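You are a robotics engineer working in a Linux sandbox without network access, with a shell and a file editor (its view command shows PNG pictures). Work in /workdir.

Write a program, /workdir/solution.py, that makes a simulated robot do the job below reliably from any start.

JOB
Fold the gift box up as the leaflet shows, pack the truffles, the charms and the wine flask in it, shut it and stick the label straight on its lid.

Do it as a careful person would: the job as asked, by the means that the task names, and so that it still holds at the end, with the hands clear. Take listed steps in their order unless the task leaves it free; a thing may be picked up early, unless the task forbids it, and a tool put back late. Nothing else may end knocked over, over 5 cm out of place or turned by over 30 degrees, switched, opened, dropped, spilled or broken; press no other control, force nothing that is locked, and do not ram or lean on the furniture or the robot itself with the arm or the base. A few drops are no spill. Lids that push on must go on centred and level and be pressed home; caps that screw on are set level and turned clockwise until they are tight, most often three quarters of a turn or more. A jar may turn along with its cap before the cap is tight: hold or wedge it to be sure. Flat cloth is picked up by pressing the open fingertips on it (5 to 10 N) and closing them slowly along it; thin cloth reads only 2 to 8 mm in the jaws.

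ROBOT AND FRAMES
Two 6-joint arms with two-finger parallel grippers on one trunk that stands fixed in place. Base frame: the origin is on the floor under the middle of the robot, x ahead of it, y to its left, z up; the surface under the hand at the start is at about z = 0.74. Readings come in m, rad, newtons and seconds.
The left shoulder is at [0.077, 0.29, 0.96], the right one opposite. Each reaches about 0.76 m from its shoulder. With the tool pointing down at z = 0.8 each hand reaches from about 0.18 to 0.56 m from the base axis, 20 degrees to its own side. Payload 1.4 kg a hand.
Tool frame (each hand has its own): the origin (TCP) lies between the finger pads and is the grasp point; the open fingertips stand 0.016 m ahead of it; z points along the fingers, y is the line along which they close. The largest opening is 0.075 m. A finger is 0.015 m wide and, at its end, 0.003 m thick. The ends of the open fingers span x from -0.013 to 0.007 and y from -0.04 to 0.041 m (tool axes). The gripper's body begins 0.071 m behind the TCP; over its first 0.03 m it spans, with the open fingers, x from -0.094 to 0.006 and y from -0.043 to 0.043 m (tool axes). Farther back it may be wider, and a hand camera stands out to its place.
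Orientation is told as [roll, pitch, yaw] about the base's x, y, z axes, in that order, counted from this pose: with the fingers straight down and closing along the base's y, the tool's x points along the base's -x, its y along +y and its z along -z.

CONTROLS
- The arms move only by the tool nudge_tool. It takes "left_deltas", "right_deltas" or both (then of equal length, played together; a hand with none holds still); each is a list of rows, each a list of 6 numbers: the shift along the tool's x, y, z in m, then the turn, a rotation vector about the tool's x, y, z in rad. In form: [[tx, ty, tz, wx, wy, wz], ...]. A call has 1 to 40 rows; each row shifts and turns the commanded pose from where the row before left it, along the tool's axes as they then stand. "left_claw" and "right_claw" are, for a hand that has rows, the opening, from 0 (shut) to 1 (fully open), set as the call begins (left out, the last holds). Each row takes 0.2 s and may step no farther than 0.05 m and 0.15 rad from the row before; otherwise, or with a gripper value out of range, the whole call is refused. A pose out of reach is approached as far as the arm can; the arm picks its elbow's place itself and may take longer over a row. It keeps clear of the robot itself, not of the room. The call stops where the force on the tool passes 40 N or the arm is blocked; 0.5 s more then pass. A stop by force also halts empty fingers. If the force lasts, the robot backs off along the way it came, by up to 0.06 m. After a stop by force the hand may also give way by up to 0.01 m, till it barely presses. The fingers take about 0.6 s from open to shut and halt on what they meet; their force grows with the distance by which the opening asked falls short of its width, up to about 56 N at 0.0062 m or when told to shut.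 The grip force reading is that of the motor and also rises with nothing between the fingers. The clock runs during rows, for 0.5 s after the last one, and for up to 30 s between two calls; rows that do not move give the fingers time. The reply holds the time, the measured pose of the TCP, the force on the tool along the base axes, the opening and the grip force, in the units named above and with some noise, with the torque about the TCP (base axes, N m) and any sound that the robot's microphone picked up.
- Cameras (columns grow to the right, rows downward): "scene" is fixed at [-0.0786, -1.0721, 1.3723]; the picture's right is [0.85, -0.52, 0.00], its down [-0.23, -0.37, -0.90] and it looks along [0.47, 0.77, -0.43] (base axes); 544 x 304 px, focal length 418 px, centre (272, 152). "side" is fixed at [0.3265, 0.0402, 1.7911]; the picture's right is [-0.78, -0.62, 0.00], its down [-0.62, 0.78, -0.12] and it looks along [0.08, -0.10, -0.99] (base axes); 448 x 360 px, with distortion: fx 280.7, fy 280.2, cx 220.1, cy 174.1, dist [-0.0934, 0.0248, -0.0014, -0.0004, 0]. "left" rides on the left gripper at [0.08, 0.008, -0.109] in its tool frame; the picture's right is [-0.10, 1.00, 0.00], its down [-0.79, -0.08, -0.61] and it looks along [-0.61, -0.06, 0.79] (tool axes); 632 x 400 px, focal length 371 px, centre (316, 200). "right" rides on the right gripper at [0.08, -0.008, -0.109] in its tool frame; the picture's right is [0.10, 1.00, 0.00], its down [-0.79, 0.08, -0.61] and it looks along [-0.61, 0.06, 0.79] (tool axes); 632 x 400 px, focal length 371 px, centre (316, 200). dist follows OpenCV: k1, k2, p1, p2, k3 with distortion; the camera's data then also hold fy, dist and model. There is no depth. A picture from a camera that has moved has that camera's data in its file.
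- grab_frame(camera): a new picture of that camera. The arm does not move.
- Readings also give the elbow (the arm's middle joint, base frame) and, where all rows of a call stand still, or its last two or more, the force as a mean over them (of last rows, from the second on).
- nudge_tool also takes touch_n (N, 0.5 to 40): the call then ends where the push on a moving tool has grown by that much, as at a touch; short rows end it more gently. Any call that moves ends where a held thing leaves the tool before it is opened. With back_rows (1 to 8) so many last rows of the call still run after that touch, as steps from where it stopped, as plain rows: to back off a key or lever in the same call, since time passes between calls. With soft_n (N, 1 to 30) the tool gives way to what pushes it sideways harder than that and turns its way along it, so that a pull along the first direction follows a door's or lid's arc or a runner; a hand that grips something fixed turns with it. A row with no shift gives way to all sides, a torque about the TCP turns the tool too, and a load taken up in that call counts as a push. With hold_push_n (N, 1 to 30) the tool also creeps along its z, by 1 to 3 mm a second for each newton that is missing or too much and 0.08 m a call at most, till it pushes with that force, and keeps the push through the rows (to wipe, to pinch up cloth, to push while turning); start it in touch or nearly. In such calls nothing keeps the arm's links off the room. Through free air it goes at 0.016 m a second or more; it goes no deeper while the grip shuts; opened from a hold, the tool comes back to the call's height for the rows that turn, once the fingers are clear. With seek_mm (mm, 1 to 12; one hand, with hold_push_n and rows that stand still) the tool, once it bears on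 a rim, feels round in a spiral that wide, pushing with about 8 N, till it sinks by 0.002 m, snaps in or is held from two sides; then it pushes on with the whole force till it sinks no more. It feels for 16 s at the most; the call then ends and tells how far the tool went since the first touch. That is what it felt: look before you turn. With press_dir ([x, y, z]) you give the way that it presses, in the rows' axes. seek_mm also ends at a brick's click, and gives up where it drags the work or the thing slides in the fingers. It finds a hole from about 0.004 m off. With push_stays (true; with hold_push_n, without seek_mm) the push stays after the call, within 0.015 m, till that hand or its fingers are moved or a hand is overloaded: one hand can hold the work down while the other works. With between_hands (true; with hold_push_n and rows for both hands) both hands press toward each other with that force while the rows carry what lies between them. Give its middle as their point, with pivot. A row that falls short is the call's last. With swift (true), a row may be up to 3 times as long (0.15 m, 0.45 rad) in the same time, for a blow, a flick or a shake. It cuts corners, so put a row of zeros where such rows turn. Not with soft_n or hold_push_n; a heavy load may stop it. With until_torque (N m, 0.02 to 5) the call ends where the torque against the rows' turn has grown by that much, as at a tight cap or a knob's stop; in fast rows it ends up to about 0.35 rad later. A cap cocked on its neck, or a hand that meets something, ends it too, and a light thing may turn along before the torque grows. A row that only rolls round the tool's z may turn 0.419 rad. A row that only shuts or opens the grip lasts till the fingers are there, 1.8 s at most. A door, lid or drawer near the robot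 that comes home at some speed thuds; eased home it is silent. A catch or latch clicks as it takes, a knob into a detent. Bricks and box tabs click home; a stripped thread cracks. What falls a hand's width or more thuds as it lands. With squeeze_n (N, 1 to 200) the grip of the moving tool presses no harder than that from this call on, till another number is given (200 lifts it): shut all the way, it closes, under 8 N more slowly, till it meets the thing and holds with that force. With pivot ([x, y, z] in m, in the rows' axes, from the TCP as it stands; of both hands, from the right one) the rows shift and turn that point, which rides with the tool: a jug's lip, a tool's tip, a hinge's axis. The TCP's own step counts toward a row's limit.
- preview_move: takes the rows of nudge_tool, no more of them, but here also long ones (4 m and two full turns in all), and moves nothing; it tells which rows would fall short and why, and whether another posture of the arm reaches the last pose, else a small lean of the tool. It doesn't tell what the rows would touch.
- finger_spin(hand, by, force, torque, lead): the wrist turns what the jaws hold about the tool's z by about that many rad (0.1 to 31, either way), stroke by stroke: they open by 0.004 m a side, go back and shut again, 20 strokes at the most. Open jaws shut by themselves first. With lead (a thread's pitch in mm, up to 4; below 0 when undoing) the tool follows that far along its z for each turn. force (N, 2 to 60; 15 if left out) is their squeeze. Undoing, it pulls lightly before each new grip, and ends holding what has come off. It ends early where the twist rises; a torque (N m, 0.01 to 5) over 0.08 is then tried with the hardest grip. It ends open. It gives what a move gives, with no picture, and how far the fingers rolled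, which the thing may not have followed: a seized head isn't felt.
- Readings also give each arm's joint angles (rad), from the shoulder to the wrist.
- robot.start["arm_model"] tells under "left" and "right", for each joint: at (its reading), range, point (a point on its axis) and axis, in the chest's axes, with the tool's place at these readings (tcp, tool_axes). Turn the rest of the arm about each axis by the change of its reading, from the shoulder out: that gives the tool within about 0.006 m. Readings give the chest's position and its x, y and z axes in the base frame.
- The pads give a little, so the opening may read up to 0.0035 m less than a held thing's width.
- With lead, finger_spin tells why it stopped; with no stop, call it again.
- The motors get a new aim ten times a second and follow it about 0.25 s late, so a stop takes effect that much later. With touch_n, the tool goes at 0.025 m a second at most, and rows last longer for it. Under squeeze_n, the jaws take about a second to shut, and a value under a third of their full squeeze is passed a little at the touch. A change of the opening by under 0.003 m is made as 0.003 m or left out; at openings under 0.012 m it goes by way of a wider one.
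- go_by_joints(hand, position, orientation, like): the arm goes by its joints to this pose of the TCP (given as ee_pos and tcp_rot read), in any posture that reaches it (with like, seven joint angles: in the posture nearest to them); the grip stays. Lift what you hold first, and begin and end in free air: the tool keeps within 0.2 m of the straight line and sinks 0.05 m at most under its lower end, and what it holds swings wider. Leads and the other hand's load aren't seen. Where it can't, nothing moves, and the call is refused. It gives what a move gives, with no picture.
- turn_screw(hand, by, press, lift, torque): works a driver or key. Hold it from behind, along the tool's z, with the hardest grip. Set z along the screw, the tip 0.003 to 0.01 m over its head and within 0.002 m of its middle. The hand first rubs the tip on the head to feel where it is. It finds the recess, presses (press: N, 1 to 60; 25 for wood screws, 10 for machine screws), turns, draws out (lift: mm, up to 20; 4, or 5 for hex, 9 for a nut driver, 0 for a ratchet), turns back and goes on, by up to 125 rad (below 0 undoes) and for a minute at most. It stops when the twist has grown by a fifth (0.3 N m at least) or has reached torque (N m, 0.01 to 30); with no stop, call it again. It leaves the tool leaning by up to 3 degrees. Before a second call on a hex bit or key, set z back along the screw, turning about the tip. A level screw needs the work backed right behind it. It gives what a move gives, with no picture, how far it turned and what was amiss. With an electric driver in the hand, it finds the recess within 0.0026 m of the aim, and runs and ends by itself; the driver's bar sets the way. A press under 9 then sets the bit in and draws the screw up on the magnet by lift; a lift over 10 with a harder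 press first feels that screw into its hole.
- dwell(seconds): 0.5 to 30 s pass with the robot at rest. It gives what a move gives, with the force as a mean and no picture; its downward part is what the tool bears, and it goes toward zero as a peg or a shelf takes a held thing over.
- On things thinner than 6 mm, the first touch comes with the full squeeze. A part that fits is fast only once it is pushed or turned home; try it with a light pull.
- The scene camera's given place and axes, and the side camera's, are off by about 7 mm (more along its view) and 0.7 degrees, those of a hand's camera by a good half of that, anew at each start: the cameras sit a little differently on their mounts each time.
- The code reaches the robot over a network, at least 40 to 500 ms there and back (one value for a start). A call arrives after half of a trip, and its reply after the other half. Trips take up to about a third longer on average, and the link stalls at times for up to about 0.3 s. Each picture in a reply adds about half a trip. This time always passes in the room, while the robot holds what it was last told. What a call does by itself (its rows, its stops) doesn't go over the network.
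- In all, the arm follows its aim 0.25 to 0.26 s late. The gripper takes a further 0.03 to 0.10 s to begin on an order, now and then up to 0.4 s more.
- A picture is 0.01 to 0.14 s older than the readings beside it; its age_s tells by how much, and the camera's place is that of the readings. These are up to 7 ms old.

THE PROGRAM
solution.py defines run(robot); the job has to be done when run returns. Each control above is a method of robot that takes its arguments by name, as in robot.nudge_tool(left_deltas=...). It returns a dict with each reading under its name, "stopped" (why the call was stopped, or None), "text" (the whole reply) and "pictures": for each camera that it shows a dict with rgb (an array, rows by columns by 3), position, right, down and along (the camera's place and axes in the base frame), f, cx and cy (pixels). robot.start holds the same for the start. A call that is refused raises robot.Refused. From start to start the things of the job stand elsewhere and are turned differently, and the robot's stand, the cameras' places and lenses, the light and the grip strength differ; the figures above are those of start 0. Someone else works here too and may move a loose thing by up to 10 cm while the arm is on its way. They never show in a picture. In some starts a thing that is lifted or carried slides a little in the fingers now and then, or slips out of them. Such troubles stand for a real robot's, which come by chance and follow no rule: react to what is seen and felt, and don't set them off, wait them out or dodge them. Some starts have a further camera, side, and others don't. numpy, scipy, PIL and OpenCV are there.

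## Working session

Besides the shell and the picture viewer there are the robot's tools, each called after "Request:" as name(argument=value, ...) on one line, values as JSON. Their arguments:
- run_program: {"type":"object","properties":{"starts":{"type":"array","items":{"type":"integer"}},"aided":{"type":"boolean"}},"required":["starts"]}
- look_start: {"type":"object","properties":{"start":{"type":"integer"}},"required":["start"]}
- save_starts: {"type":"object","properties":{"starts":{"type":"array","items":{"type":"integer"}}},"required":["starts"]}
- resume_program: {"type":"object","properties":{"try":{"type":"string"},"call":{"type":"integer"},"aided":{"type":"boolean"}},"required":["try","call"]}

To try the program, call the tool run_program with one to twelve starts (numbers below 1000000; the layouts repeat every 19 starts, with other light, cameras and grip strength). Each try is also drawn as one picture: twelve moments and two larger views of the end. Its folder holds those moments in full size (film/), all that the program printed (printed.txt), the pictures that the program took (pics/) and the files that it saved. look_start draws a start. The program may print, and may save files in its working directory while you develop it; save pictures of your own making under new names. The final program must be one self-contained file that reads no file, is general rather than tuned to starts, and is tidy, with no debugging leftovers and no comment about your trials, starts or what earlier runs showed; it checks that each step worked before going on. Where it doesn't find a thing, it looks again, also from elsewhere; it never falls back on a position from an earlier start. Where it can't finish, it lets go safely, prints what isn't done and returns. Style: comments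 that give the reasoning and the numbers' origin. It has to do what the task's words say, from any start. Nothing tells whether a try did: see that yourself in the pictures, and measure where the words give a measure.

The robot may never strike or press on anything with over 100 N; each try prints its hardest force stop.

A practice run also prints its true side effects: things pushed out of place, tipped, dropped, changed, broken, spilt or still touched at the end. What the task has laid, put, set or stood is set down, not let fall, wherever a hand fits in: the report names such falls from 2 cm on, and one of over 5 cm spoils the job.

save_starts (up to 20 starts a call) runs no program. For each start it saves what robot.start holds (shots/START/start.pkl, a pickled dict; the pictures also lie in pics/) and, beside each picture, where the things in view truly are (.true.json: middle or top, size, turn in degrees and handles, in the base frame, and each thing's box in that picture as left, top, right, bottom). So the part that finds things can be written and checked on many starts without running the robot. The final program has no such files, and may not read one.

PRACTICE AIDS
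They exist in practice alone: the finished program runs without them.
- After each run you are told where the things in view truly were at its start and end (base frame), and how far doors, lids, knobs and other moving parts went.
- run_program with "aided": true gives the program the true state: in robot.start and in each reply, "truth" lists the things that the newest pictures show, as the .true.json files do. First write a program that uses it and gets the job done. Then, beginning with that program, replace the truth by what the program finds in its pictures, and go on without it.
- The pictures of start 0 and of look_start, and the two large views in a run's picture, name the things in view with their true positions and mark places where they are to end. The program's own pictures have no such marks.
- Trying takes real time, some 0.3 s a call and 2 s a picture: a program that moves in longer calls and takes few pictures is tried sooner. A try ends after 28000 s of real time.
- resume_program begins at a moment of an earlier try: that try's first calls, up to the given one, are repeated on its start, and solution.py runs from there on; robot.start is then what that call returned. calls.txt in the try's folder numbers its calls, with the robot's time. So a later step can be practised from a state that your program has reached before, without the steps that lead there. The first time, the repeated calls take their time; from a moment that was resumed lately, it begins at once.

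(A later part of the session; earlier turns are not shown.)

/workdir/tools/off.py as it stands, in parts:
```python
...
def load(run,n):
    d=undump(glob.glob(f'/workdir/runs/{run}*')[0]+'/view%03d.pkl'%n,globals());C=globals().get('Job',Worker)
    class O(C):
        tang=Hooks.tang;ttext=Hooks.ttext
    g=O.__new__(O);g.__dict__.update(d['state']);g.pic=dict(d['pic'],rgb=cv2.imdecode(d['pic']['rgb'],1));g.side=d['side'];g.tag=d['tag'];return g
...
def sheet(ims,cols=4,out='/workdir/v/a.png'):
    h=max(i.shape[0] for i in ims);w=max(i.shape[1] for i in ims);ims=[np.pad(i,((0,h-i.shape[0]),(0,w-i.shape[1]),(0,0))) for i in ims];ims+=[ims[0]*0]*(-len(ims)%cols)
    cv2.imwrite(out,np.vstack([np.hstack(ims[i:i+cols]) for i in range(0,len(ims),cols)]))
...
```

```bash
cd /workdir && cat tools/off.py tools/t.sh tools/ends.py dev/j1.py src/x_dev.py
```

```text
"""offline access to saved views: from off import *"""
import sys,os,glob,json,time
os.makedirs('/tmp/fake',exist_ok=True);os.chdir('/tmp/fake')
exec(''.join(open(f).read() for f in sorted(glob.glob('/workdir/src/[a-x]_*.py'))));os.chdir('/workdir')
def load(run,n):
    d=undump(glob.glob(f'/workdir/runs/{run}*')[0]+'/view%03d.pkl'%n,globals());C=globals().get('Job',Worker)
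    class O(C):
        tang=Hooks.tang;ttext=Hooks.ttext
    g=O.__new__(O);g.__dict__.update(d['state']);g.pic=dict(d['pic'],rgb=cv2.imdecode(d['pic']['rgb'],1));g.side=d['side'];g.tag=d['tag'];return g
def overlay(v,things,text='',sc=.6,reach=3):
    im=np.clip(v.rgb,0,255).astype('u1')[...,::-1].copy();im[v.hidden>0]//=2;im=cv2.resize(im,None,fx=sc,fy=sc,interpolation=cv2.INTER_AREA if sc<1 else cv2.INTER_CUBIC)
    for t in things:
        _,P,n,e,ok=t.edges(v,reach)
        for u,o in zip(((v.project(P)+.5)*sc).astype(int),ok):
            if 0<=u[0]<im.shape[1] and 0<=u[1]<im.shape[0]: im[u[1]:u[1]+2,u[0]:u[0]+2]=(0,255,0) if o else(255,255,0)
    cv2.putText(im,text,(3,14),0,.45,(0,0,0),3);cv2.putText(im,text,(3,14),0,.45,(0,255,255),1);return im
def sheet(ims,cols=4,out='/workdir/v/a.png'):
    h=max(i.shape[0] for i in ims);w=max(i.shape[1] for i in ims);ims=[np.pad(i,((0,h-i.shape[0]),(0,w-i.shape[1]),(0,0))) for i in ims];ims+=[ims[0]*0]*(-len(ims)%cols)
    cv2.imwrite(out,np.vstack([np.hstack(ims[i:i+cols]) for i in range(0,len(ims),cols)]))
def st(f):
    g=Job.__new__(Job);g.__dict__.update(undump(glob.glob('/workdir/runs/'+f+'.pkl')[0],globals()));g.truth=getattr(g,'truth',{});return g
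#!/bin/sh
# troubles of a batch: tools/t.sh 116
for d in /workdir/runs/$1_*; do echo "== $(basename $d) $(grep -a '^END' $d/dbg.txt | sed 's/.* \(L[=~][0-9]*\) \(T[=~][0-9]*\).*box([^)]*)/\1 \2/' | tr -d ,)"; grep -a "TROUBLE\|!!\|STOP\|nomatch\|moved True\|inbox False\|FF" $d/dbg.txt | grep -av "!! heard: click, click$\|!! heard: click$" | sed 's/(the readings are.*//; s/the force on the tool passed its limit at//; s/|.*box(/| box(/; s/; the commanded.*//' | cut -c1-${2:-150}; done
import sys,cv2,glob,numpy as np
ims=[]
for d in sorted(glob.glob('/workdir/runs/%s_*'%sys.argv[1])):
    f=sorted(glob.glob(d+'/pics/*_right.png'))[-1];im=cv2.imread(f)[:300,150:500]
    s=cv2.imread(sorted(glob.glob(d+'/pics/*_scene.png'))[-1]).astype(int);m=(s[...,2]>1.8*s[...,1]+10)[:, :330];m[:120]=0
    y,x=np.nonzero(m);x,y=int(np.median(x)),int(np.median(y));c=cv2.resize(s[y-25:y+25,x-44:x+44].astype(np.uint8),(350,200),interpolation=cv2.INTER_CUBIC)
    im=np.vstack([im,c]);cv2.putText(im,d.split('start')[-1],(4,16),0,.55,(0,255,255),1);ims.append(cv2.resize(im,None,fx=.8,fy=.8,interpolation=cv2.INTER_AREA))
n=5 if len(ims)<=10 else 6
while len(ims)%n: ims.append(0*ims[0])
cv2.imwrite('/workdir/v/a.png',np.vstack([np.hstack(ims[i:i+n]) for i in range(0,len(ims),n)]))

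def run(robot):
    g=robot.g=Dev(robot);g.watch=();g.main()

import pickle,sys,io,time
np.set_printoptions(precision=1,floatmode='fixed',suppress=True,linewidth=170)
LOG=open('dbg.txt','w')
def dbg(*a): print(*a,file=LOG,flush=True)
SHORT={'front wall':('F','front'),'back wall':('B','back'),'lid':('L','lid'),'tuck flap':('T','tuck')}
for s_ in NAME:
    for n_,k_,p_ in(('front ear','fe','front ear'),('back ear','be','back ear'),('outer wall','o','outer'),('wall top','t','top'),('inner wall','i','inner'),('lid wing','w','wing')): SHORT[NAME[s_]+' '+n_]=(NAME[s_][0]+k_,(p_,s_))
CODE={v[1]:v[0] for v in SHORT.values()}
def xyy(T): return np.array([T[0,3],T[1,3],yaw_of(T)])
def tframe(t,z=TABLE_Z): return planar(t['centre'][0]*1e3,t['centre'][1]*1e3,(t['yaw']+270)%360-180,z)
class _P(pickle.Pickler):
    def persistent_id(s,o):
        if (isinstance(o,type) or type(o).__name__=='function') and globals().get(getattr(o,'__name__',None)) is o: return o.__name__
def dump(o,f): _P(open(f,'wb')).dump(o)
def undump(f,G=None):
    class U(pickle.Unpickler):
        def persistent_load(s,n): return (G or globals())[n]
    return U(open(f,'rb')).load()
def jpg(p): return dict(p,rgb=cv2.imencode('.png',np.asarray(p['rgb']))[1])
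Arm.stand=np.zeros(3);Worker.retries=0
class Hooks:
    base=0;nview=0;keep=True
    def init_dev(s): s.truth={};s.note(s.robot.start)
    def note(s,r):
        for t in r.get('truth') or []: s.truth[t['name']]=dict(t,seen=r.get('time_s'))
        s.now=r.get('time_s') or getattr(s,'now',0)
    def tang(s): return {SHORT[n[9:]][1]:t['now'] for n,t in s.truth.items() if n[9:] in SHORT}
    def ttext(s):
        old={SHORT[n[9:]][1] for n,t in s.truth.items() if n[9:] in SHORT and (t['seen'] or 0)<s.now-.01};o=['%s%s%.0f'%(CODE[k],'=~'[k in old],v) for k,v in s.tang().items() if abs(v)>1.9];t=s.truth.get('gift box')
        if 'back' in old and t:
            for h in NAME:
                e=s.truth.get('gift box %s back ear'%NAME[h])
                if e and ('back ear',h) not in old:
                    p=apply(inv(tframe(t)),1e3*np.array(e['centre']));B=np.arange(30,100,.5);o.append('b=%.0f'%B[np.abs(56.5+36.2*cosd(B)-25.4*sind(e['now'])*sind(B)-p[0]).argmin()]);break
        return ' '.join(sorted(o))+(' box(%.0f %.0f y%.0f t%.0f)'%(*xyy(tframe(t)),t['tilt']) if t else '')
    def call(s,tool,**k):
        r=super().call(tool,**k);s.reply=r;s.note(r)
        ex=[l for l in r['text'].split('\n') if l and not l.startswith(('left_','right_','chest','time_s','left joints','right joints','stops so far'))]
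        for h,A in s.arm.items():
            if tool!='grab_frame' and np.linalg.norm(A.felt)>30 and getattr(s,'stage','')!='lock_wall': dbg('   FF c%d'%(s.base+s.robot._n-1),getattr(s,'stage',''),'LR'[h<0],A.felt.round().astype(int))
        if ex and tool!='grab_frame': dbg('   !!',' '.join(ex).replace('out of reach, approached as far as the arm can','')[:200])
        return r
    def view(s,side,picture=None,doubt=None,screened=True):
        name=NAME.get(side,'scene')
        if not picture: r=s.robot.grab_frame(camera=name);s.note(r);picture=r['pictures'][name]
        if s.keep: s.nview+=1;dump(dict(side=side,pic=jpg(picture),state=s.state(),tag=getattr(s,'stage','')),'view%03d.pkl'%s.nview)
        return super().view(side,picture,doubt,screened)
    def state(s): return {k:v for k,v in s.__dict__.items() if k not in('robot','reply','watch','split','snap')}
    def save(s,name):
        dump(s.state(),name+'.pkl');dbg('SAVED',name,'call',s.base+s.robot._n-1,'t=%.0f'%s.now)

def sh(a):
    return ' '.join('LR'[x<0] if x in(1,-1) and isinstance(x,int) else x if isinstance(x,str) else CODE.get(x,'') if isinstance(x,tuple) and isinstance(x[0],str) else '' for x in a if not isinstance(x,(dict,np.ndarray,Way,Thing,list)) and not callable(x))
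def traced(name):
    def f(s,*a,**k):
        if 'both' in s.__dict__: return getattr(super(Dev,s),name)(*a,**k)
        old=getattr(s,'stage','');s.stage=name;c=s.base+s.robot._n-1
        if s.keep: dump(s.state(),'c%d.pkl'%c)
        try: r=getattr(super(Dev,s),name)(*a,**k)
        except Trouble as t: dbg('%.0f c%d'%(s.now,c),name,sh(a),'TROUBLE',t,'|',s.ttext());raise
        finally: s.stage=old
        if name not in s.quiet: dbg('%.0f c%d'%(s.now,c),name,sh(a),'|',s.ttext())
        return r
    return f
class Dev(Hooks,Job):
    quiet=()
    def __init__(s,robot,state=None,base=0):
        if state:
            s.__dict__.update(undump('/workdir/runs/'+state+'.pkl'));s.robot=robot;s.base=base;s.note(robot.start)
        else: Job.__init__(s,robot);s.init_dev()
    def err(s,thing,name,mod=360,turn=0):
        t=s.truth.get(name)
        if not t: return ''
        e=xyy(thing.frame)-xyy(tframe(t));e[2]=(e[2]+turn+mod/2)%mod-mod/2;return '%s e(%.1f %.1f y%.1f)'%(name[-5:],*e)
    def aerr(s):
        T=s.tang();return ' '.join('%s%+.0f'%(CODE[k],s.box.angles.get(k,0)-v) for k,v in T.items() if abs(s.box.angles.get(k,0)-v)>2.5)
    def look(s,side,*a,**k):
        r=super().look(side,*a,**k);dbg('    look','LR'[side<0],'v%d q%.2f'%(s.nview-1,getattr(s,'q_',0)),s.err(s.box,'gift box')[5:],s.aerr(),'sh',s.arm[side].shift);return r
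    watch=()
    split=();snap=False
    def play(s,paths,*a,**k):
        if s.stage in s.split and len(paths)==1 and len(next(iter(paths.values())))>1:
            (h,W),=paths.items()
            for w in W:
                r=s.play({h:[w]},*a,**k)
                if r: break
            return r
        r=super().play(paths,*a,**k)
        if s.stage in s.watch:
            o=[]
            for h in paths:
                A=s.arm[h];F=inv(s.frame(h));o.append('%s %s>%s F%s w%.0f'%('LR'[h<0],apply(F,A.way.p).round().astype(int),apply(F@A.true(),A.way.point).round().astype(int),A.felt.round().astype(int),A.width))
            if s.snap: s.view(next(iter(paths)));o.append('v%d'%s.nview)
            dbg('      c%d'%(s.base+s.robot._n-1),*o,'|',s.ttext())
        return r
    stage=''
    def settle(s,side,way,frame,opening=None):
        a=s.arm[side];s.go(side,[way.but(rest=SETTLE)],opening,frame);d=np.linalg.norm(a.read[:3,3]-a.told[:3,3])
        if d>2.5: dbg('    settle off %.1f'%d)
        if d>4: a.rebase(a.read)
    def match(s,views,*a):
        r=super().match(views,*a);s.q_=np.concatenate([s.box.edges(v,3)[4] for v in views]).mean() if hasattr(views[0],'T') else 1
        if not r: dbg('    nomatch v%d %.2f'%(s.nview-1,s.q_))
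        return r
    def calibrate(s):
        super().calibrate();dbg('%.0f cal'%s.now,s.err(s.box,'gift box'),*[np.r_[np.degrees(a.offsets[3:]),a.stand] for a in s.arm.values()],'w%.1f'%s.worst)
    def bear(s,side,way):
        z=s.arm[side].shift[2];super().bear(side,way);dbg('    bear',s.arm[side].felt,'dz %.1f'%(s.arm[side].shift[2]-z))
    def solve_errors(s,*a): s.worst=super().solve_errors(*a);return s.worst
    def survey(s):
        super().survey();dbg('%.0f survey'%s.now,s.err(s.tray,'gift tray',180),s.err(s.feeder,'label feeder',90))
    def find_item(s,item):
        r=super().find_item(item);n=[k for k,v in s.goods.items() if v is item][0];dbg('    item v%d'%s.nview,s.err(item,n,180,90*(n=='wine flask')));return r
    def lg(s,*a): dbg('    ',*a,'v%d'%s.nview,np.round(getattr(s,'sc',0),2).tolist())
    def has_moved(s,views):
        b=copy.copy(s.box);q=b.fit([copy.copy(v) for v in views],(8,3),reaches=(8,6,4,3,3));r=super().has_moved(views)
        if r or q<.85: dbg('    moved',r,'v%d %.2f'%(s.nview,q),(xyy(b.frame)-xyy(s.box.frame)).round())
        return r
    def label_on_lid(s):
        r=super().label_on_lid();t=s.truth.get('label');dbg('    onlid v%d'%s.nview,xyy(r),'true',xyy(inv(tframe(s.truth['gift box']))@tframe(t)) if t else '');return r
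    def lies_in_box(s,*a):
        r=super().lies_in_box(*a);s.lg('inbox',r);return r
    def aim_label(s,R):
        r=super().aim_label(R);s.lg('aimed',xyy(inv(s.box.frame@LABEL_PLACE)@r));return r
    def find_label(s):
        super().find_label();dbg('    label v%d'%s.nview,s.err(s.label,'label',180),'sh',s.arm[-1].shift)
    def main(s,first=0,last=99):
        for k,(what,step) in list(enumerate(s.steps()))[first:last+1]:
            try: step()
            except (Trouble,s.robot.Refused) as t: print('STOP',what,t);dbg('STOP',what,t);return False
            s.save('s%d'%(k+1))
        if last>=99: s.stand_back()
        dbg('END',s.ttext(),*['%s%s'%(n[0],np.r_[apply(inv(tframe(s.truth['gift box'])),1e3*np.array(t['centre'])),(t['yaw']-s.truth['gift box']['yaw']+45)%90-45,t['tilt']].round().astype(int).tolist()) for n,t in sorted(s.truth.items()) if n in('truffles','charms','wine flask','label')]);return True
for n_ in 'make_room lift_front flip fold_back_ear fold_front_ear raise_flap pinch_wall overfold_front set_front take_lid roll_wall lock_wall seat_wall carry pack_item fold_wing fold_tuck close_lid peel_label lay_label press_label'.split(): setattr(Dev,n_,traced(n_))
```

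```bash
cd /workdir && tools/py - <<'E'
from off import *
ims=[]
for n in (57,58,59,60,64,65,74,75):
    g=load('142_start259',n)
    im=np.ascontiguousarray(g.pic['rgb'][...,::-1]); 
    cv2.putText(im,str(n),(4,16),0,.55,(0,255,255),1)
    ims.append(cv2.resize(im,None,fx=.6,fy=.6,interpolation=cv2.INTER_AREA))
    print(n,g.side,{k:(np.round(np.array(t['centre'])*1e3).astype(int).tolist(),round(t['yaw']),round(t['tilt'])) for k,t in g.truth.items() if k in('truffles','charms','wine flask','gift tray')})
sheet(ims,4)
print({k:t.get('size') for k,t in g.truth.items() if k in('truffles','charms','wine flask','gift tray')})
E
```

```text
57 None {'truffles': ([367, 269, 753], -90, 0), 'charms': ([282, 270, 753], -90, 0), 'wine flask': ([452, 269, 755], 0, 0), 'gift tray': ([367, 269, 746], -90, 0)}
58 1 {'truffles': ([367, 269, 753], -90, 0), 'charms': ([282, 270, 753], -90, 0), 'wine flask': ([452, 269, 755], 0, 0), 'gift tray': ([367, 269, 746], -90, 0)}
59 1 {'truffles': ([367, 269, 753], -90, 0), 'charms': ([282, 270, 753], -90, 0), 'wine flask': ([452, 269, 755], 0, 0), 'gift tray': ([367, 269, 746], -90, 0)}
60 1 {'truffles': ([393, 254, 753], -92, 0), 'charms': ([282, 270, 753], -90, 0), 'wine flask': ([452, 269, 755], 0, 0), 'gift tray': ([367, 269, 746], -90, 0)}
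64 1 {'truffles': ([413, 254, 753], -90, 0), 'charms': ([283, 270, 753], -90, 0), 'wine flask': ([461, 268, 755], 0, 0), 'gift tray': ([368, 269, 746], -90, 0)}
65 1 {'truffles': ([413, 254, 753], -90, 0), 'charms': ([283, 270, 753], -90, 0), 'wine flask': ([461, 268, 755], 0, 0), 'gift tray': ([368, 269, 746], -90, 0)}
74 1 {'truffles': ([406, 254, 753], -89, 0), 'charms': ([283, 270, 753], -90, 0), 'wine flask': ([455, 268, 755], 1, 0), 'gift tray': ([368, 269, 746], -90, 0)}
75 1 {'truffles': ([406, 254, 753], -89, 0), 'charms': ([283, 270, 753], -90, 0), 'wine flask': ([455, 268, 755], 1, 0), 'gift tray': ([368, 269, 746], -90, 0)}
{'truffles': [0.105, 0.05, 0.017], 'charms': [0.08, 0.05, 0.016], 'wine flask': [0.046, 0.1, 0.02], 'gift tray': [0.15, 0.27, 0.012]}
```

View /workdir/v/a.png

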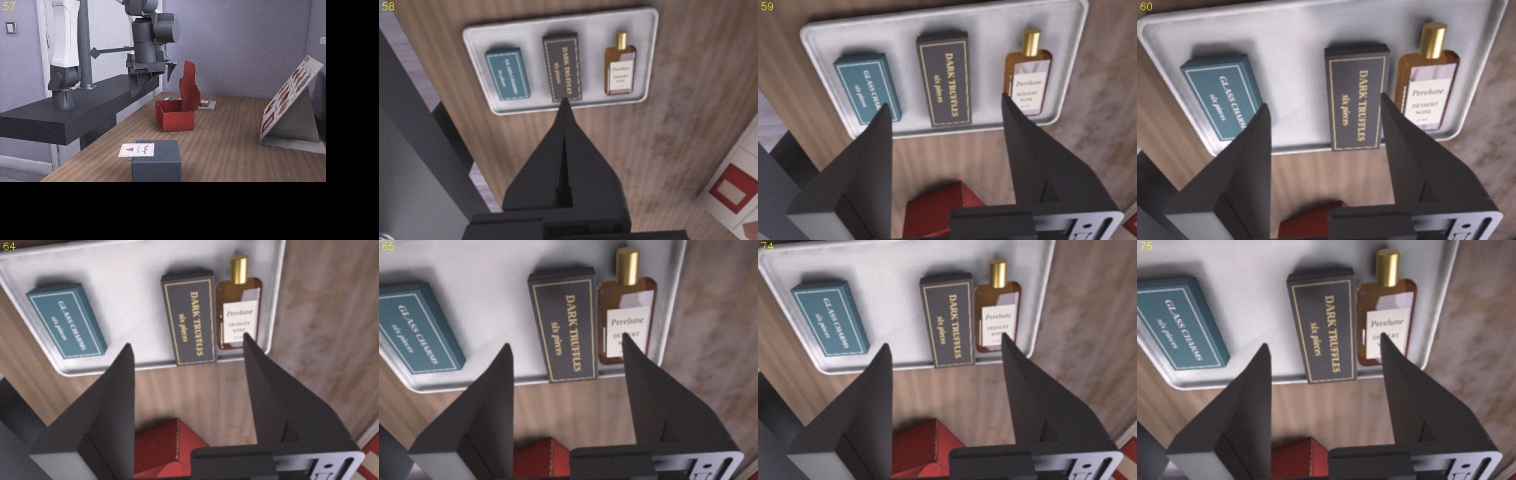

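```bash
cd /workdir && cat src/d_worker.py
```

```text
# ---------------------------------------------------------------- eye and hand together

BASE = np.eye(4)
SETTLE = 8          # rows at rest: after a quick move the hand arrives a second after its readings
WALL_BEYOND_TRAY = 185      # the table ends 150 mm or more left of the tray's middle, short of a wall
# Places to look from, and the hand's yaw there. FAR takes in a whole side flap, and FACING
# shows a wing of the upright lid against the table.
NEAR, FAR, FACING = (-30, 150, 145, -90), (-40, 205, 165, -90), (-35, 150, 185, 0)


class Worker(Rig):
    """Keeps track of where things are, and moves the hands in the box's frame."""

    def __init__(self, robot):
        super().__init__(robot)
        self.box = Thing(PANELS, red_card, CARD, solid=False)
        self.tray = Thing.block((270, 150), grey, (0, 12))
        self.feeder = Thing.block((120, 118), grey, (0, 75))
        self.scene = camera_pose(robot.start["pictures"]["scene"])
        self.screens = []               # hulls that hide parts of the box from the cameras
        self.room = [0.0, 1e3]          # x between which the table is free
        self.holds = {}                 # side: (the box frame that it keeps to, its waypoint)
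        self.retries = 0                # how often the present step has failed
        for arm in self.arm.values():
            arm.mount = inv(arm.read) @ camera_pose(robot.start["pictures"][arm.name])

    # ------------------------------------------------------------ moving

    def frame(self, side):
        """A hand that holds the box must not follow each new estimate, or it would drag it."""
        return self.holds[side][0] if side in self.holds else self.box.frame

    def go(self, side, ways, opening=None, frame=None, **options):
        self.both({side: ways}, None if opening is None else {side: opening}, frame, **options)

    def both(self, paths, opening=None, frame=None, **options):
        paths = {s: [way.within(self.frame(s) if frame is None else frame) for way in path]
                 for s, path in paths.items()}
        why = self.play(paths, opening, **options)
        if why:
            raise Trouble(why)

    def wait(self, seconds):
        self.call("dwell", seconds=seconds)

    def park(self, *sides):
        """Out of the other arm's way, over the tray or the feeder."""
        self.both({s: [Way(attitude(-25 * s, 0, 10 * s), (310, 320 * s, TABLE_Z + 170))]
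                   for s in sides}, frame=BASE)

    def pinches(self, side):
        """Whether there is card between the shut jaws: one layer reads 2 mm, a rolled wall 9."""
        return 1 < self.arm[side].width < 14

    def withdraw(self, side):
        """Draws a hand back along its fingers and up, from wherever it has got to."""
        arm = self.arm[side]
        arm.rebase(arm.told)
        if self.pinches(side):
            self.play({side: [arm.way.but(rest=3)]}, {side: 28})
        self.holds.pop(side, None)
        if arm.way.p[2] < TABLE_Z + 160:
            way = arm.way.but(back=70, step=15)
            self.play({side: [way, way.but((0, 30 * side, max(0, TABLE_Z + 130 - way.p[2])))]})

    def leaning(self, side, ways, frame):
        """The first of the waypoints in reach, with the wrist leant toward the shoulder if need be."""
        for lean, way in itertools.product((0, 5, 10, 15, 20, 27, 35), ways):
            toward = apply(inv(frame), self.arm[side].chain.points[0]) - way.p
            axis = np.cross((0, 0, 1), toward) / np.linalg.norm(toward[:2])
            leant = way.but(R=expm(np.radians(lean) * axis) @ way.R)
            if self.arm[side].reaches([leant], frame):
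                return leant
        raise Trouble("a place is out of the %s arm's reach" % NAME[side])

    def touch(self, side, R, xy, height=0.0, point=TIP, force=10.0):
        """Presses on something of known height, and corrects the arm's height by it."""
        arm = self.arm[side]
        for _ in range(5):
            self.go(side, [Way(R, (*xy, height + 4), point, step=12),
                           Way(R, (*xy, height), point, (0, 0, -force), step=4, rest=2)])
            T = arm.true()
            low = apply(T, lowest(T[:3, :3], arm.width))[2] - TABLE_Z
            push = max(arm.felt[2], 0)
            arm.shift[2] += height - low - FLEX * push + (push < 4)
            if push >= 4:
                return
        raise Trouble("the fingers don't find the table")

    def bear(self, side, way):
        """Presses down hard, and eases off if it comes out harder still: at 40 N the arm is stopped."""
        arm = self.arm[side]
        for _ in range(3):
            self.go(side, [way.but(rest=2)])
            excess = arm.felt[2] + way.force[2]
            if excess < 3:
                return
            arm.shift[2] -= (excess - 1) / 2        # upright, the arm gives 1 mm to some 2 N

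    # ------------------------------------------------------------ looking

    def view(self, side, picture=None, doubt=None, screened=True):
        """A picture from a hand's camera, or with side None from the scene camera."""
        name = NAME.get(side, "scene")
        picture = picture or self.robot.grab_frame(camera=name)["pictures"][name]
        if side is None:
            view = View(picture, self.scene, self.box.frame[:3, 3], doubt or (1.5, 0.2))
            view.hide([SHELF], 3)
        else:
            arm = self.arm[side]
            T = pose(None, -arm.shift) @ arm.true()
            view = View(picture, T @ arm.mount, apply(T, TIP), doubt or (4.0, 0.7))
            view.hide([apply(T, hull) for hull in hand_hulls(arm.width)[:-2]], 6)
        others = [hull for s in NAME if s != side for hull in robot_hulls(self.arm[s])]
        view.hide(others + self.screens * screened, 2 if side is None else 8)
        return view

    def settle(self, side, way, frame, opening=None):
        """Goes to a waypoint in free air, and comes to rest there for a picture."""
        self.go(side, [way.but(rest=SETTLE)], opening, frame)
        arm = self.arm[side]
        if np.linalg.norm(arm.read[:3, 3] - arm.told[:3, 3]) > 4:       # it has lost count
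            arm.rebase(arm.read)

    def aim(self, side, R, target, distance, opening=OPENING):
        """Puts a point of the base frame into the upper half of a hand's picture, above the fingers."""
        point = apply(self.arm[side].mount, (0, -0.24 * distance, distance))
        ways = [Way(turn_z(turn) @ R, target, point) for turn in (0, 20, -20)]
        T = self.leaning(side, ways, BASE).pose()
        self.settle(side, Way(T[:3, :3], apply(T, TIP)), BASE, opening)

    def glance(self, side, screened=True):
        """A view that is trusted, so that what it shows is placed relative to the hand."""
        view, shift = self.view(side, doubt=(2.0, 0.2), screened=screened), self.arm[side].shift
        view.T, view.pivot = pose(None, shift) @ view.T, view.pivot + shift
        return view

    def adopt(self, side, view):
        """Takes over what a fit has found of the error in a hand's place."""
        arm = self.arm[side]
        arm.correct(view.pivot - apply(arm.true(), TIP))

    def look(self, side, creases=None, spot=NEAR):
        """Finds the box anew with a hand's camera, from that hand's side, and the scene camera.

        `creases` = {name: how far its angle may be off}. Gives the two views.
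        """
        for k in range(3):
            X, Y, Z, first = spot
            lean = max(0, 14 - (Y - 150) / 4)       # near the box the other arm needs room
            Y, Z = Y + 15 * k, Z + 30 * k           # each new look is from farther off
            ways = [Way(attitude(yaw * side, 0, lean * side), (X + ahead, side * Y, Z))
                    for yaw in np.linspace(first, -45, 4)[:3] for ahead in (0, 25, 50, 80)]
            self.settle(side, self.leaning(side, ways, self.box.frame), self.box.frame, OPENING)
            views, before = [self.view(side), self.view(None)], copy.copy(self.box)
            if self.match(views, creases or {}, k):
                self.adopt(side, views[0])
                return views
            self.box = before
        raise Trouble("the box isn't seen")

    def has_moved(self, views):
        """Whether the views show the box elsewhere than it stood."""
        seen, reaches = copy.copy(self.box), (8, 6, 4, 3, 3)
        if seen.fit(views, (8, 3), reaches=reaches) < 0.6:      # it is far off, or the light is dim
            seen.search(views, 120, 18)
            seen.fit(views, (15, 4), reaches=reaches)
        return np.linalg.norm((seen.frame - self.box.frame)[:3, 3]) > 12

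    def match(self, views, creases, lost):
        """Fits the box to the views: first coarsely by area, then finely by its edges."""
        if lost:
            self.box.search(views, 40 if self.holds else 120, 18)
        for crease, doubt in creases.items():
            if doubt >= 8:
                self.box.measure(views, crease, np.arange(-4 * doubt, 4 * doubt + 1, 4))
        # The scene camera's view may be dim and half hidden; a very good fit in the hand's will do.
        return self.box.fit(views, (8, 3), creases) > 0.7 or self.box.on_edge(views[:1]) > 0.83

    # ------------------------------------------------------------ finding the way about

    def calibrate(self):
        """Finds the blank, and from several views of it the errors of joints and cameras."""
        pictures = self.robot.start["pictures"]
        self.box.frame = planar(370, -40, 0)    # the middle of what both hands can reach
        views = [self.view(s, pictures[NAME[s]], (12, 4)) for s in NAME]
        self.box.search(views + [self.view(None, pictures["scene"])], 190, 54, 12)
        self.park(LEFT, RIGHT)
        for k in range(3):
            scene = self.view(None, doubt=(10, 0.8))
            self.box.search([scene], 110, 30)
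            self.box.fit([scene], (30, 10), reaches=(8, 6, 4, 3, 3))
            guess, sights = self.box.frame, []
            placed = [self.sight_blank(s, guess, sights) for s in NAME]
            enough = all(sum(sight[0] == s for sight in sights) >= 3 for s in NAME)
            # Failing the fingertips, a camera's given place has to do.
            if enough and (all(placed) or k == 2) and self.solve_errors(guess, sights) < 4:
                break
        else:
            raise Trouble("the views of the blank don't agree")
        scene = self.view(None, doubt=(12, 0.8))
        self.box.fit([scene], (0.5, 0.2), reaches=(10, 8, 6, 4, 3, 3))
        self.scene = scene.T

    def sight_blank(self, s, guess, sights):
        """Adds views from one hand: its readings and its camera's pose over the blank.

        Gives whether they also showed where the camera sits on the hand.
        """
        arm, views = self.arm[s], []
        target = (np.clip(guess[0, 3], 330, 400), guess[1, 3] + 40 * s, TABLE_Z)
        for yaw, lean_x, lean_y, distance in ((-45, -15, 0, 320), (0, 0, 25, 300), (-45, 0, 40, 300),
                                              (-90, 0, 25, 270), (-90, -5, 0, 250)):
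            self.aim(s, attitude(s * yaw, lean_x, s * lean_y), target, distance)
            view, blank = self.view(s, doubt=(30, 10)), copy.copy(self.box)
            views.append(view)
            for span in (70, 40, 40):
                blank.search([view], span, 12)
                if blank.fit([view], (0.01, 0.01), reaches=(45, 35, 25, 16, 10, 6, 4, 3, 3)) > 0.8:
                    # Beside the picture's own doubt, sag and play give 1.5 mm and 0.4 degrees.
                    doubt = blank.covariance[3:, 3:] + np.diag([1.5] * 3 + [0.4] * 3) ** 2
                    sights.append((s, arm.q, arm.read, inv(blank.frame) @ view.T,
                                   np.linalg.inv(np.linalg.cholesky(doubt))))
                    self.solve_errors(guess, sights)
                    break
        place = camera_place(views, arm.mount, arm.width)
        if place is not None:
            arm.mount[:3, 3] = place
        self.park(s)
        return place is not None

    def solve_errors(self, guess, sights):
        """Sets the arms' errors and the blank's pose that explain the views best.

        Gives the worst miss, in standard deviations.
        """

        def misses(x):
            self.box.frame = pose(None, (*x[:2], 0)) @ guess @ pose(turn_z(x[2]))
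            for arm, errors in zip(self.arm.values(), x[3:].reshape(2, 9)):
                arm.set_errors(errors[:6], errors[6:])
            rows = []
            for s, q, read, camera, weight in sights:
                T = self.arm[s].calibrated(q, read)
                seen = self.box.frame @ camera @ inv(self.arm[s].mount)
                turn = np.degrees(logm(T[:3, :3] @ seen[:3, :3].T))
                rows.append(weight @ np.r_[apply(T, TIP) - apply(seen, TIP), turn])
            return np.concatenate(rows)

        # The scene camera places the blank within 15 mm. The three joints of a wrist are off by
        # some degrees and the others hardly, yet at the start the tool is within a few mm.
        prior = np.array([15, 15, 1] + [0.5, 0.6, 0.5, 3, 2.5, 5, 3, 5, 2] * 2)
        x = least_squares(lambda x: np.r_[misses(x), x / prior], np.zeros(len(prior))).x
        worst = np.abs(misses(x)).max()
        for arm in self.arm.values():
            arm.rebase(arm.told)
        return worst

    def find_beside(self, s, thing, R):
        """Finds the tray or the feeder, which stand some 100 mm off the blank's sides."""
        for x, beside in ((420, 350), (380, 430), (460, 280)):
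            thing.frame = planar(x, self.box.frame[1, 3] + beside * s, 0)
            for span in (140, 40):
                self.aim(s, R, apply(thing.frame, (0, 0, thing.heights[1])), 380)
                thing.frame = planar(*thing.frame[:2, 3], 0)
                views = [self.view(s), self.view(None)]
                thing.search(views, span, 42)
                seen = copy.copy(thing)
                if seen.fit(views[:1], (15, 8)) > 0.6:
                    thing.frame = seen.frame
                    return self.park(s)
        raise Trouble("the tray or the label feeder isn't found")

    def survey(self):
        """Finds what the folding has to keep clear of."""
        self.find_beside(LEFT, self.tray, attitude(-90, 0, -15))       # leaning away from the wall
        self.find_beside(RIGHT, self.feeder, attitude(0))
        self.screens = self.feeder.hulls()
        # The table reaches at least as near as the things on it. The leaflet stands at its back.
        x = np.vstack(self.box.hulls())[:, 0]
        self.room = [min(x.min(), np.vstack(self.tray.hulls() + self.screens)[:, 0].min()),
                     max(x.max() + 20, 665)]

    # ------------------------------------------------------------ choosing where to work

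    def rehearse(self, work):
        """Plays `work` on a stand-in that only takes notes, in the box's frame.

        Gives each hand's waypoints, and points that the hands will sweep.
        """
        ways, widths, swept = {s: [] for s in NAME}, {s: 40 for s in NAME}, []

        def note(paths, opening=None, frame=None, **_):
            stand_in.clicks += 1
            widths.update(opening or {})
            for s, path in paths.items() if frame is None else ():
                swept.extend(apply(way.pose(), hand_points(widths[s])) for way in path)
                for way in path:
                    if not ways[s] or way.but(step=25).rows_from(ways[s][-1]) > 1:
                        ways[s].append(way)

        stand_in = copy.copy(self)
        stand_in.box, stand_in.holds, stand_in.both = copy.copy(self.box), dict(self.holds), note
        stand_in.wait = stand_in.touch = stand_in.bear = stand_in.look = lambda *_, **__: []
        stand_in.pinches = lambda _: True
        work(stand_in)
        return ways, np.vstack(swept)

    def find_place(self, preferred, work):
        """The box frame nearest to `preferred` = (x, y, yaw) in which `work` can be done."""
        ways, swept = self.rehearse(work)
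        outermost = swept[cv2.convexHull(swept[:, :2].astype(np.float32), returnPoints=False)[:, 0]]
        swept = np.unique(4 * np.round(swept[swept[:, 2] < 90] / 4), axis=0)
        card = np.vstack([apply(T, self.box.rim[name][:, 0])
                          for name, T in panel_poses(self.box.angles).items()])
        # The goods stand 25 mm high on the tray, and the label overhangs the feeder by 23.
        blocks = [(self.tray.frame, corners((-135, 135), (-75, 75), (-99, 12))),
                  (self.tray.frame, corners((-112, 112), (-55, 55), (-99, 25))),
                  (self.feeder.frame, corners((-83, 60), (-60, 60), (-99, 76)))]

        def cost(place):
            frame = planar(*place)
            short = [self.arm[s].shortfall(ways[s], frame, 6, 40) for s in NAME]
            short += [8 - clearance(apply(inv(T) @ frame, np.vstack([swept, card])), block)
                      for T, block in blocks]
            short += [min(self.room[0], 270) - apply(frame, self.box.outline["floor"])[:, 0].min(),
                      apply(frame, card)[:, 0].max() - self.room[1],
                      apply(frame, outermost)[:, 1].max() - self.tray.frame[1, 3] - WALL_BEYOND_TRAY]
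            return 10 * np.maximum(short, 0).sum() + np.linalg.norm((place - preferred) * (1, 0.4, 2.5))

        start = np.array([preferred[0] + 15, self.box.frame[1, 3], preferred[2]])
        simplex = start + np.vstack([(0, 0, 0), np.diag([25, 40, 8])])
        return planar(*minimize(cost, start, method="Nelder-Mead", options={
            "initial_simplex": simplex, "xatol": 2, "fatol": 4, "maxfev": 90}).x)
```

```bash
cd /workdir && sed -n 1,110p src/b_arm.py; grep -n "def \|^class " src/c_vision.py src/a_geom.py; grep -n -A32 "def make_goods" src/c_vision.py
```

```text
# ---------------------------------------------------------------- moving the arms

# The motors' gains in N mm/rad, from the lag of the readings under load. The joints are a
# quarter softer than that, for the links' own flex.
GAINS = 1e3 * np.array([300, 330, 400, 17, 14, 10.0])
STIFFNESS = 0.75 * GAINS
FLEX = 0.13         # mm a newton by which the links bend, unknown to the motors

# The robot keeps its hands off the shelf that the arms stand on, and off their feet. These
# blocks bound the poses that preview_move refuses.
SHELF = corners((-160, 160), (-420, 420), (812, 847))
BODY = [SHELF] + [corners((40, 112), (250 * s, 330 * s), (847, 1000)) for s in NAME]


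def hand_hulls(width):
    """Convex pieces that cover a gripper as pictured, in its tool frame; the fingers come first."""
    # Sections of a finger: z, x of its sloping side, thickness.
    sections = ((16, -6, 3), (0, -19, 6), (-21, -37, 17), (-41, -63, 25), (-55, -92, 26))
    fingers = [np.array([(x, g * (width / 2 + y), z) for z, slope, thick in sections[k:k + 2]
                         for x, y in ((slope, 0), (slope, 0.7 * thick), (6, 0), (6, thick))], float)
               for g in (-1, 1) for k in range(len(sections) - 1)]
    return fingers + [corners((-95, 5), (-55, 55), (-57, -101)),        # racks and body
                      corners((-76, -12), (-32, 32), (-100, -230)),     # wrist motors
                      corners((-20, 103), (-28, 28), (-87, -132))]      # camera on its arm


@functools.cache
def hand_points(width):
    """The corners of those pieces, and the points half way between them."""
    return np.vstack([(a + b) / 2 for hull in hand_hulls(width)
                      for a, b in itertools.combinations_with_replacement(hull, 2)])


class Trouble(Exception):
    """A step did not go as it should."""


class Way:
    """A waypoint: the tool's point `point` is at p, and exerts `force` (N) there.

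    `step` is the travel per row of 0.2 s on the way to it, `rest` the rows spent there.
    """

    def __init__(self, R, p, point=TIP, force=(0, 0, 0), step=40.0, rest=0):
        self.R, self.p = R, np.array(p, float)
        self.point, self.force = np.array(point, float), np.array(force, float)
        self.step, self.rest = step, rest

    def pose(self):
        return pose(self.R, self.p - self.R @ self.point)

    def within(self, frame):
        R = frame[:3, :3]
        return Way(R @ self.R, apply(frame, self.p), self.point, R @ self.force,
                   self.step, self.rest)

    def but(self, by=(0, 0, 0), back=0.0, **changes):
        """The same waypoint, shifted, or drawn back along the fingers."""
        way = Way(self.R, self.p + by - back * self.R[:, 2], self.point, self.force, self.step)
        for name, value in changes.items():
            setattr(way, name, np.array(value, float) if name == "force" else value)
        return way

    def rows_from(self, last):
        travel = np.linalg.norm(self.p - apply(last.pose(), self.point))
        turn = np.linalg.norm(logm(last.R.T @ self.R))
        load = np.linalg.norm(self.force - last.force)
        # A row may turn by 0.15 rad, and a push is built up by 8 N a row at most.
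        return max(1, int(np.ceil(max(travel / self.step, turn / 0.125, load / 8) - 1e-6)))

    def blend(self, last, t):
        start = apply(last.pose(), self.point)
        return Way(last.R @ expm(t * logm(last.R.T @ self.R)), start + t * (self.p - start),
                   self.point, last.force + t * (self.force - last.force))


class Arm:
    """One arm: what it was told, what it reads and where it truly is."""

    def __init__(self, side, reply):
        self.side, self.name = side, NAME[side]
        chest = pose(np.array(reply["chest axes"]).T, 1e3 * np.array(reply["chest position"]))
        self.chain = Chain(reply["arm_model"][self.name], chest)
        self.set_errors(np.zeros(6), np.zeros(3))
        self.shift = np.zeros(3)        # what is left over near the present work
        self.mount = None               # the hand camera's pose in the tool frame
        self.update(reply)
        self.rebase(self.read)

    def update(self, reply):
        R = Rotation.from_euler("xyz", reply[self.name + "_tcp_rot"]).as_matrix()
        self.read = pose(R @ FINGERS_DOWN, 1e3 * np.array(reply[self.name + "_ee_pos"]))
        self.q = np.array(reply[self.name + "_joint angles"])[Chain.JOINTS]
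        self.width = 1e3 * reply[self.name + "_width"]
        self.felt = np.array(reply[self.name + "_force"])
        self.moment = 1e3 * np.array(reply[self.name + "_moment"])

    def rebase(self, told):
        """Plans on from where the tool is; the robot counts its next rows from `told`."""
        self.told, self.q_told = told, self.q + self.offsets
        T = self.true()
        self.way = Way(T[:3, :3], apply(T, TIP))

    def set_errors(self, offsets, at_start):
        """Takes the true joint angles less the readings, and the tool's error in its first posture.

        What the offsets don't explain of that is put down to where the whole arm stands.
        """
src/c_vision.py:8:def red_card(r, g, b):
src/c_vision.py:14:def grey(r, g, b):
src/c_vision.py:26:def teal(r, g, b):
src/c_vision.py:32:def gilt(r, g, b):
src/c_vision.py:40:def dark(r, g, b):
src/c_vision.py:48:def amber(r, g, b):
src/c_vision.py:54:def paper(r, g, b):
src/c_vision.py:59:def white(r, g, b):
src/c_vision.py:64:def robot_hulls(arm):
src/c_vision.py:73:def camera_pose(picture):
src/c_vision.py:78:class View:
src/c_vision.py:84:    def __init__(self, picture, T, pivot, doubt):
src/c_vision.py:96:    def test(self, colour):
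src/c_vision.py:103:    def pixels(self, local):
src/c_vision.py:106:    def project(self, points):
src/c_vision.py:109:    def paint(self, mask, points):
src/c_vision.py:119:    def hide(self, hulls, margin):
src/c_vision.py:127:def sample(image, uv, order=1, outside=np.nan):
src/c_vision.py:131:class Thing:
src/c_vision.py:138:    def __init__(self, panels, colour, heights, solid=True):
src/c_vision.py:160:    def __copy__(self):
src/c_vision.py:166:    def block(cls, size, colour, heights):
src/c_vision.py:170:    def hulls(self):
src/c_vision.py:174:    def cover(self, view):
src/c_vision.py:182:    def hangs_on(self, name, crease):
src/c_vision.py:187:    def silhouette(self, view):
src/c_vision.py:212:    def edges(self, view, reach):
src/c_vision.py:224:    def fit(self, views, doubt, creases=None, reaches=(24, 16, 10, 6, 4, 3, 3)):
src/c_vision.py:263:    def on_edge(self, views):
src/c_vision.py:268:    def _slopes(self, view, names, points, normal, creases):
src/c_vision.py:274:        def turning(centre):
src/c_vision.py:286:    def search(self, views, span, turn, step=10.0, turn_step=6.0, strict=0.0):
src/c_vision.py:322:    def mismatch(self, views):
src/c_vision.py:332:    def cut_edge(self, view, name):
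src/c_vision.py:345:    def measure(self, views, crease, turns):
src/c_vision.py:358:def finger_apex(red, guess):
src/c_vision.py:377:def camera_place(views, mount, width):
src/c_vision.py:397:def make_goods():
src/a_geom.py:41:def expm(rotvec):
src/a_geom.py:45:def logm(R):
src/a_geom.py:49:def pose(R=None, p=(0, 0, 0)):
src/a_geom.py:57:def inv(T):
src/a_geom.py:61:def apply(T, points):
src/a_geom.py:65:def turn_z(angle):
src/a_geom.py:69:def planar(x, y, yaw, z=TABLE_Z):
src/a_geom.py:73:def yaw_of(T):
src/a_geom.py:77:def about(point, rotvec_deg):
src/a_geom.py:83:def corners(xs, ys, zs):
src/a_geom.py:87:def clearance(points, block):
src/a_geom.py:93:def cosd(a):
src/a_geom.py:97:def sind(a):
src/a_geom.py:101:def attitude(yaw, lean_x=0.0, lean_y=0.0):
src/a_geom.py:106:class Chain:
src/a_geom.py:110:    def __init__(self, model, chest):
src/a_geom.py:119:    def forward(self, q):
src/a_geom.py:130:    def inverse(self, goal, q, bias=0.0):
src/a_geom.py:161:def _both(half):
src/a_geom.py:165:def _make_panels():
src/a_geom.py:201:def panel_poses(angles, panels=PANELS):
src/a_geom.py:213:def lowest(R, width=0.0):
397:def make_goods():
398-    """The three goods in the order of packing, as measured; each is long along its Y."""
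399-    # The flask's wine shows at its shoulder and round a white label; its neck is gilt.
400-    flask = Thing({"body": (None, None, None, _both([(-23, 39), (23, 39)])),
401-                   "neck": (None, None, None, [(-7, 39), (7, 39), (7, 61), (-7, 61)])}, amber, (10, 21))
402-    flask.inside["body"] = np.vstack([corners((-16, -6, 6, 16), (-33, -29, 30, 34), [0]),
403-                                      corners((-20, 20), (-15, 0, 15), [0])])
404-    flask.inside["neck"] = corners((-3, 3), [50], [0])
405-    label = [(-17, -29), (17, -29), (17, 19.5), (-17, 19.5)]
406-    flask.marks.insert(0, Thing({"body": (None, None, None, label)}, paper, (21, 21)))
407-    # Shadows are as dark as the truffles' box, but a gilt line runs round its lid.
408-    truffles = Thing.block((50, 105), dark, (5, 22))
409-    line = Thing.block((45.5, 100), gilt, (22, 22))
410-    line.inside["body"] = line.rim["body"][:, 0] - 1.2 * line.rim["body"][:, 2]
411-    truffles.marks = [line]
412-    return {"truffles": truffles,
413-            "charms": Thing.block((50, 80), teal, (5, 21)),
414-            "wine flask": flask}
```

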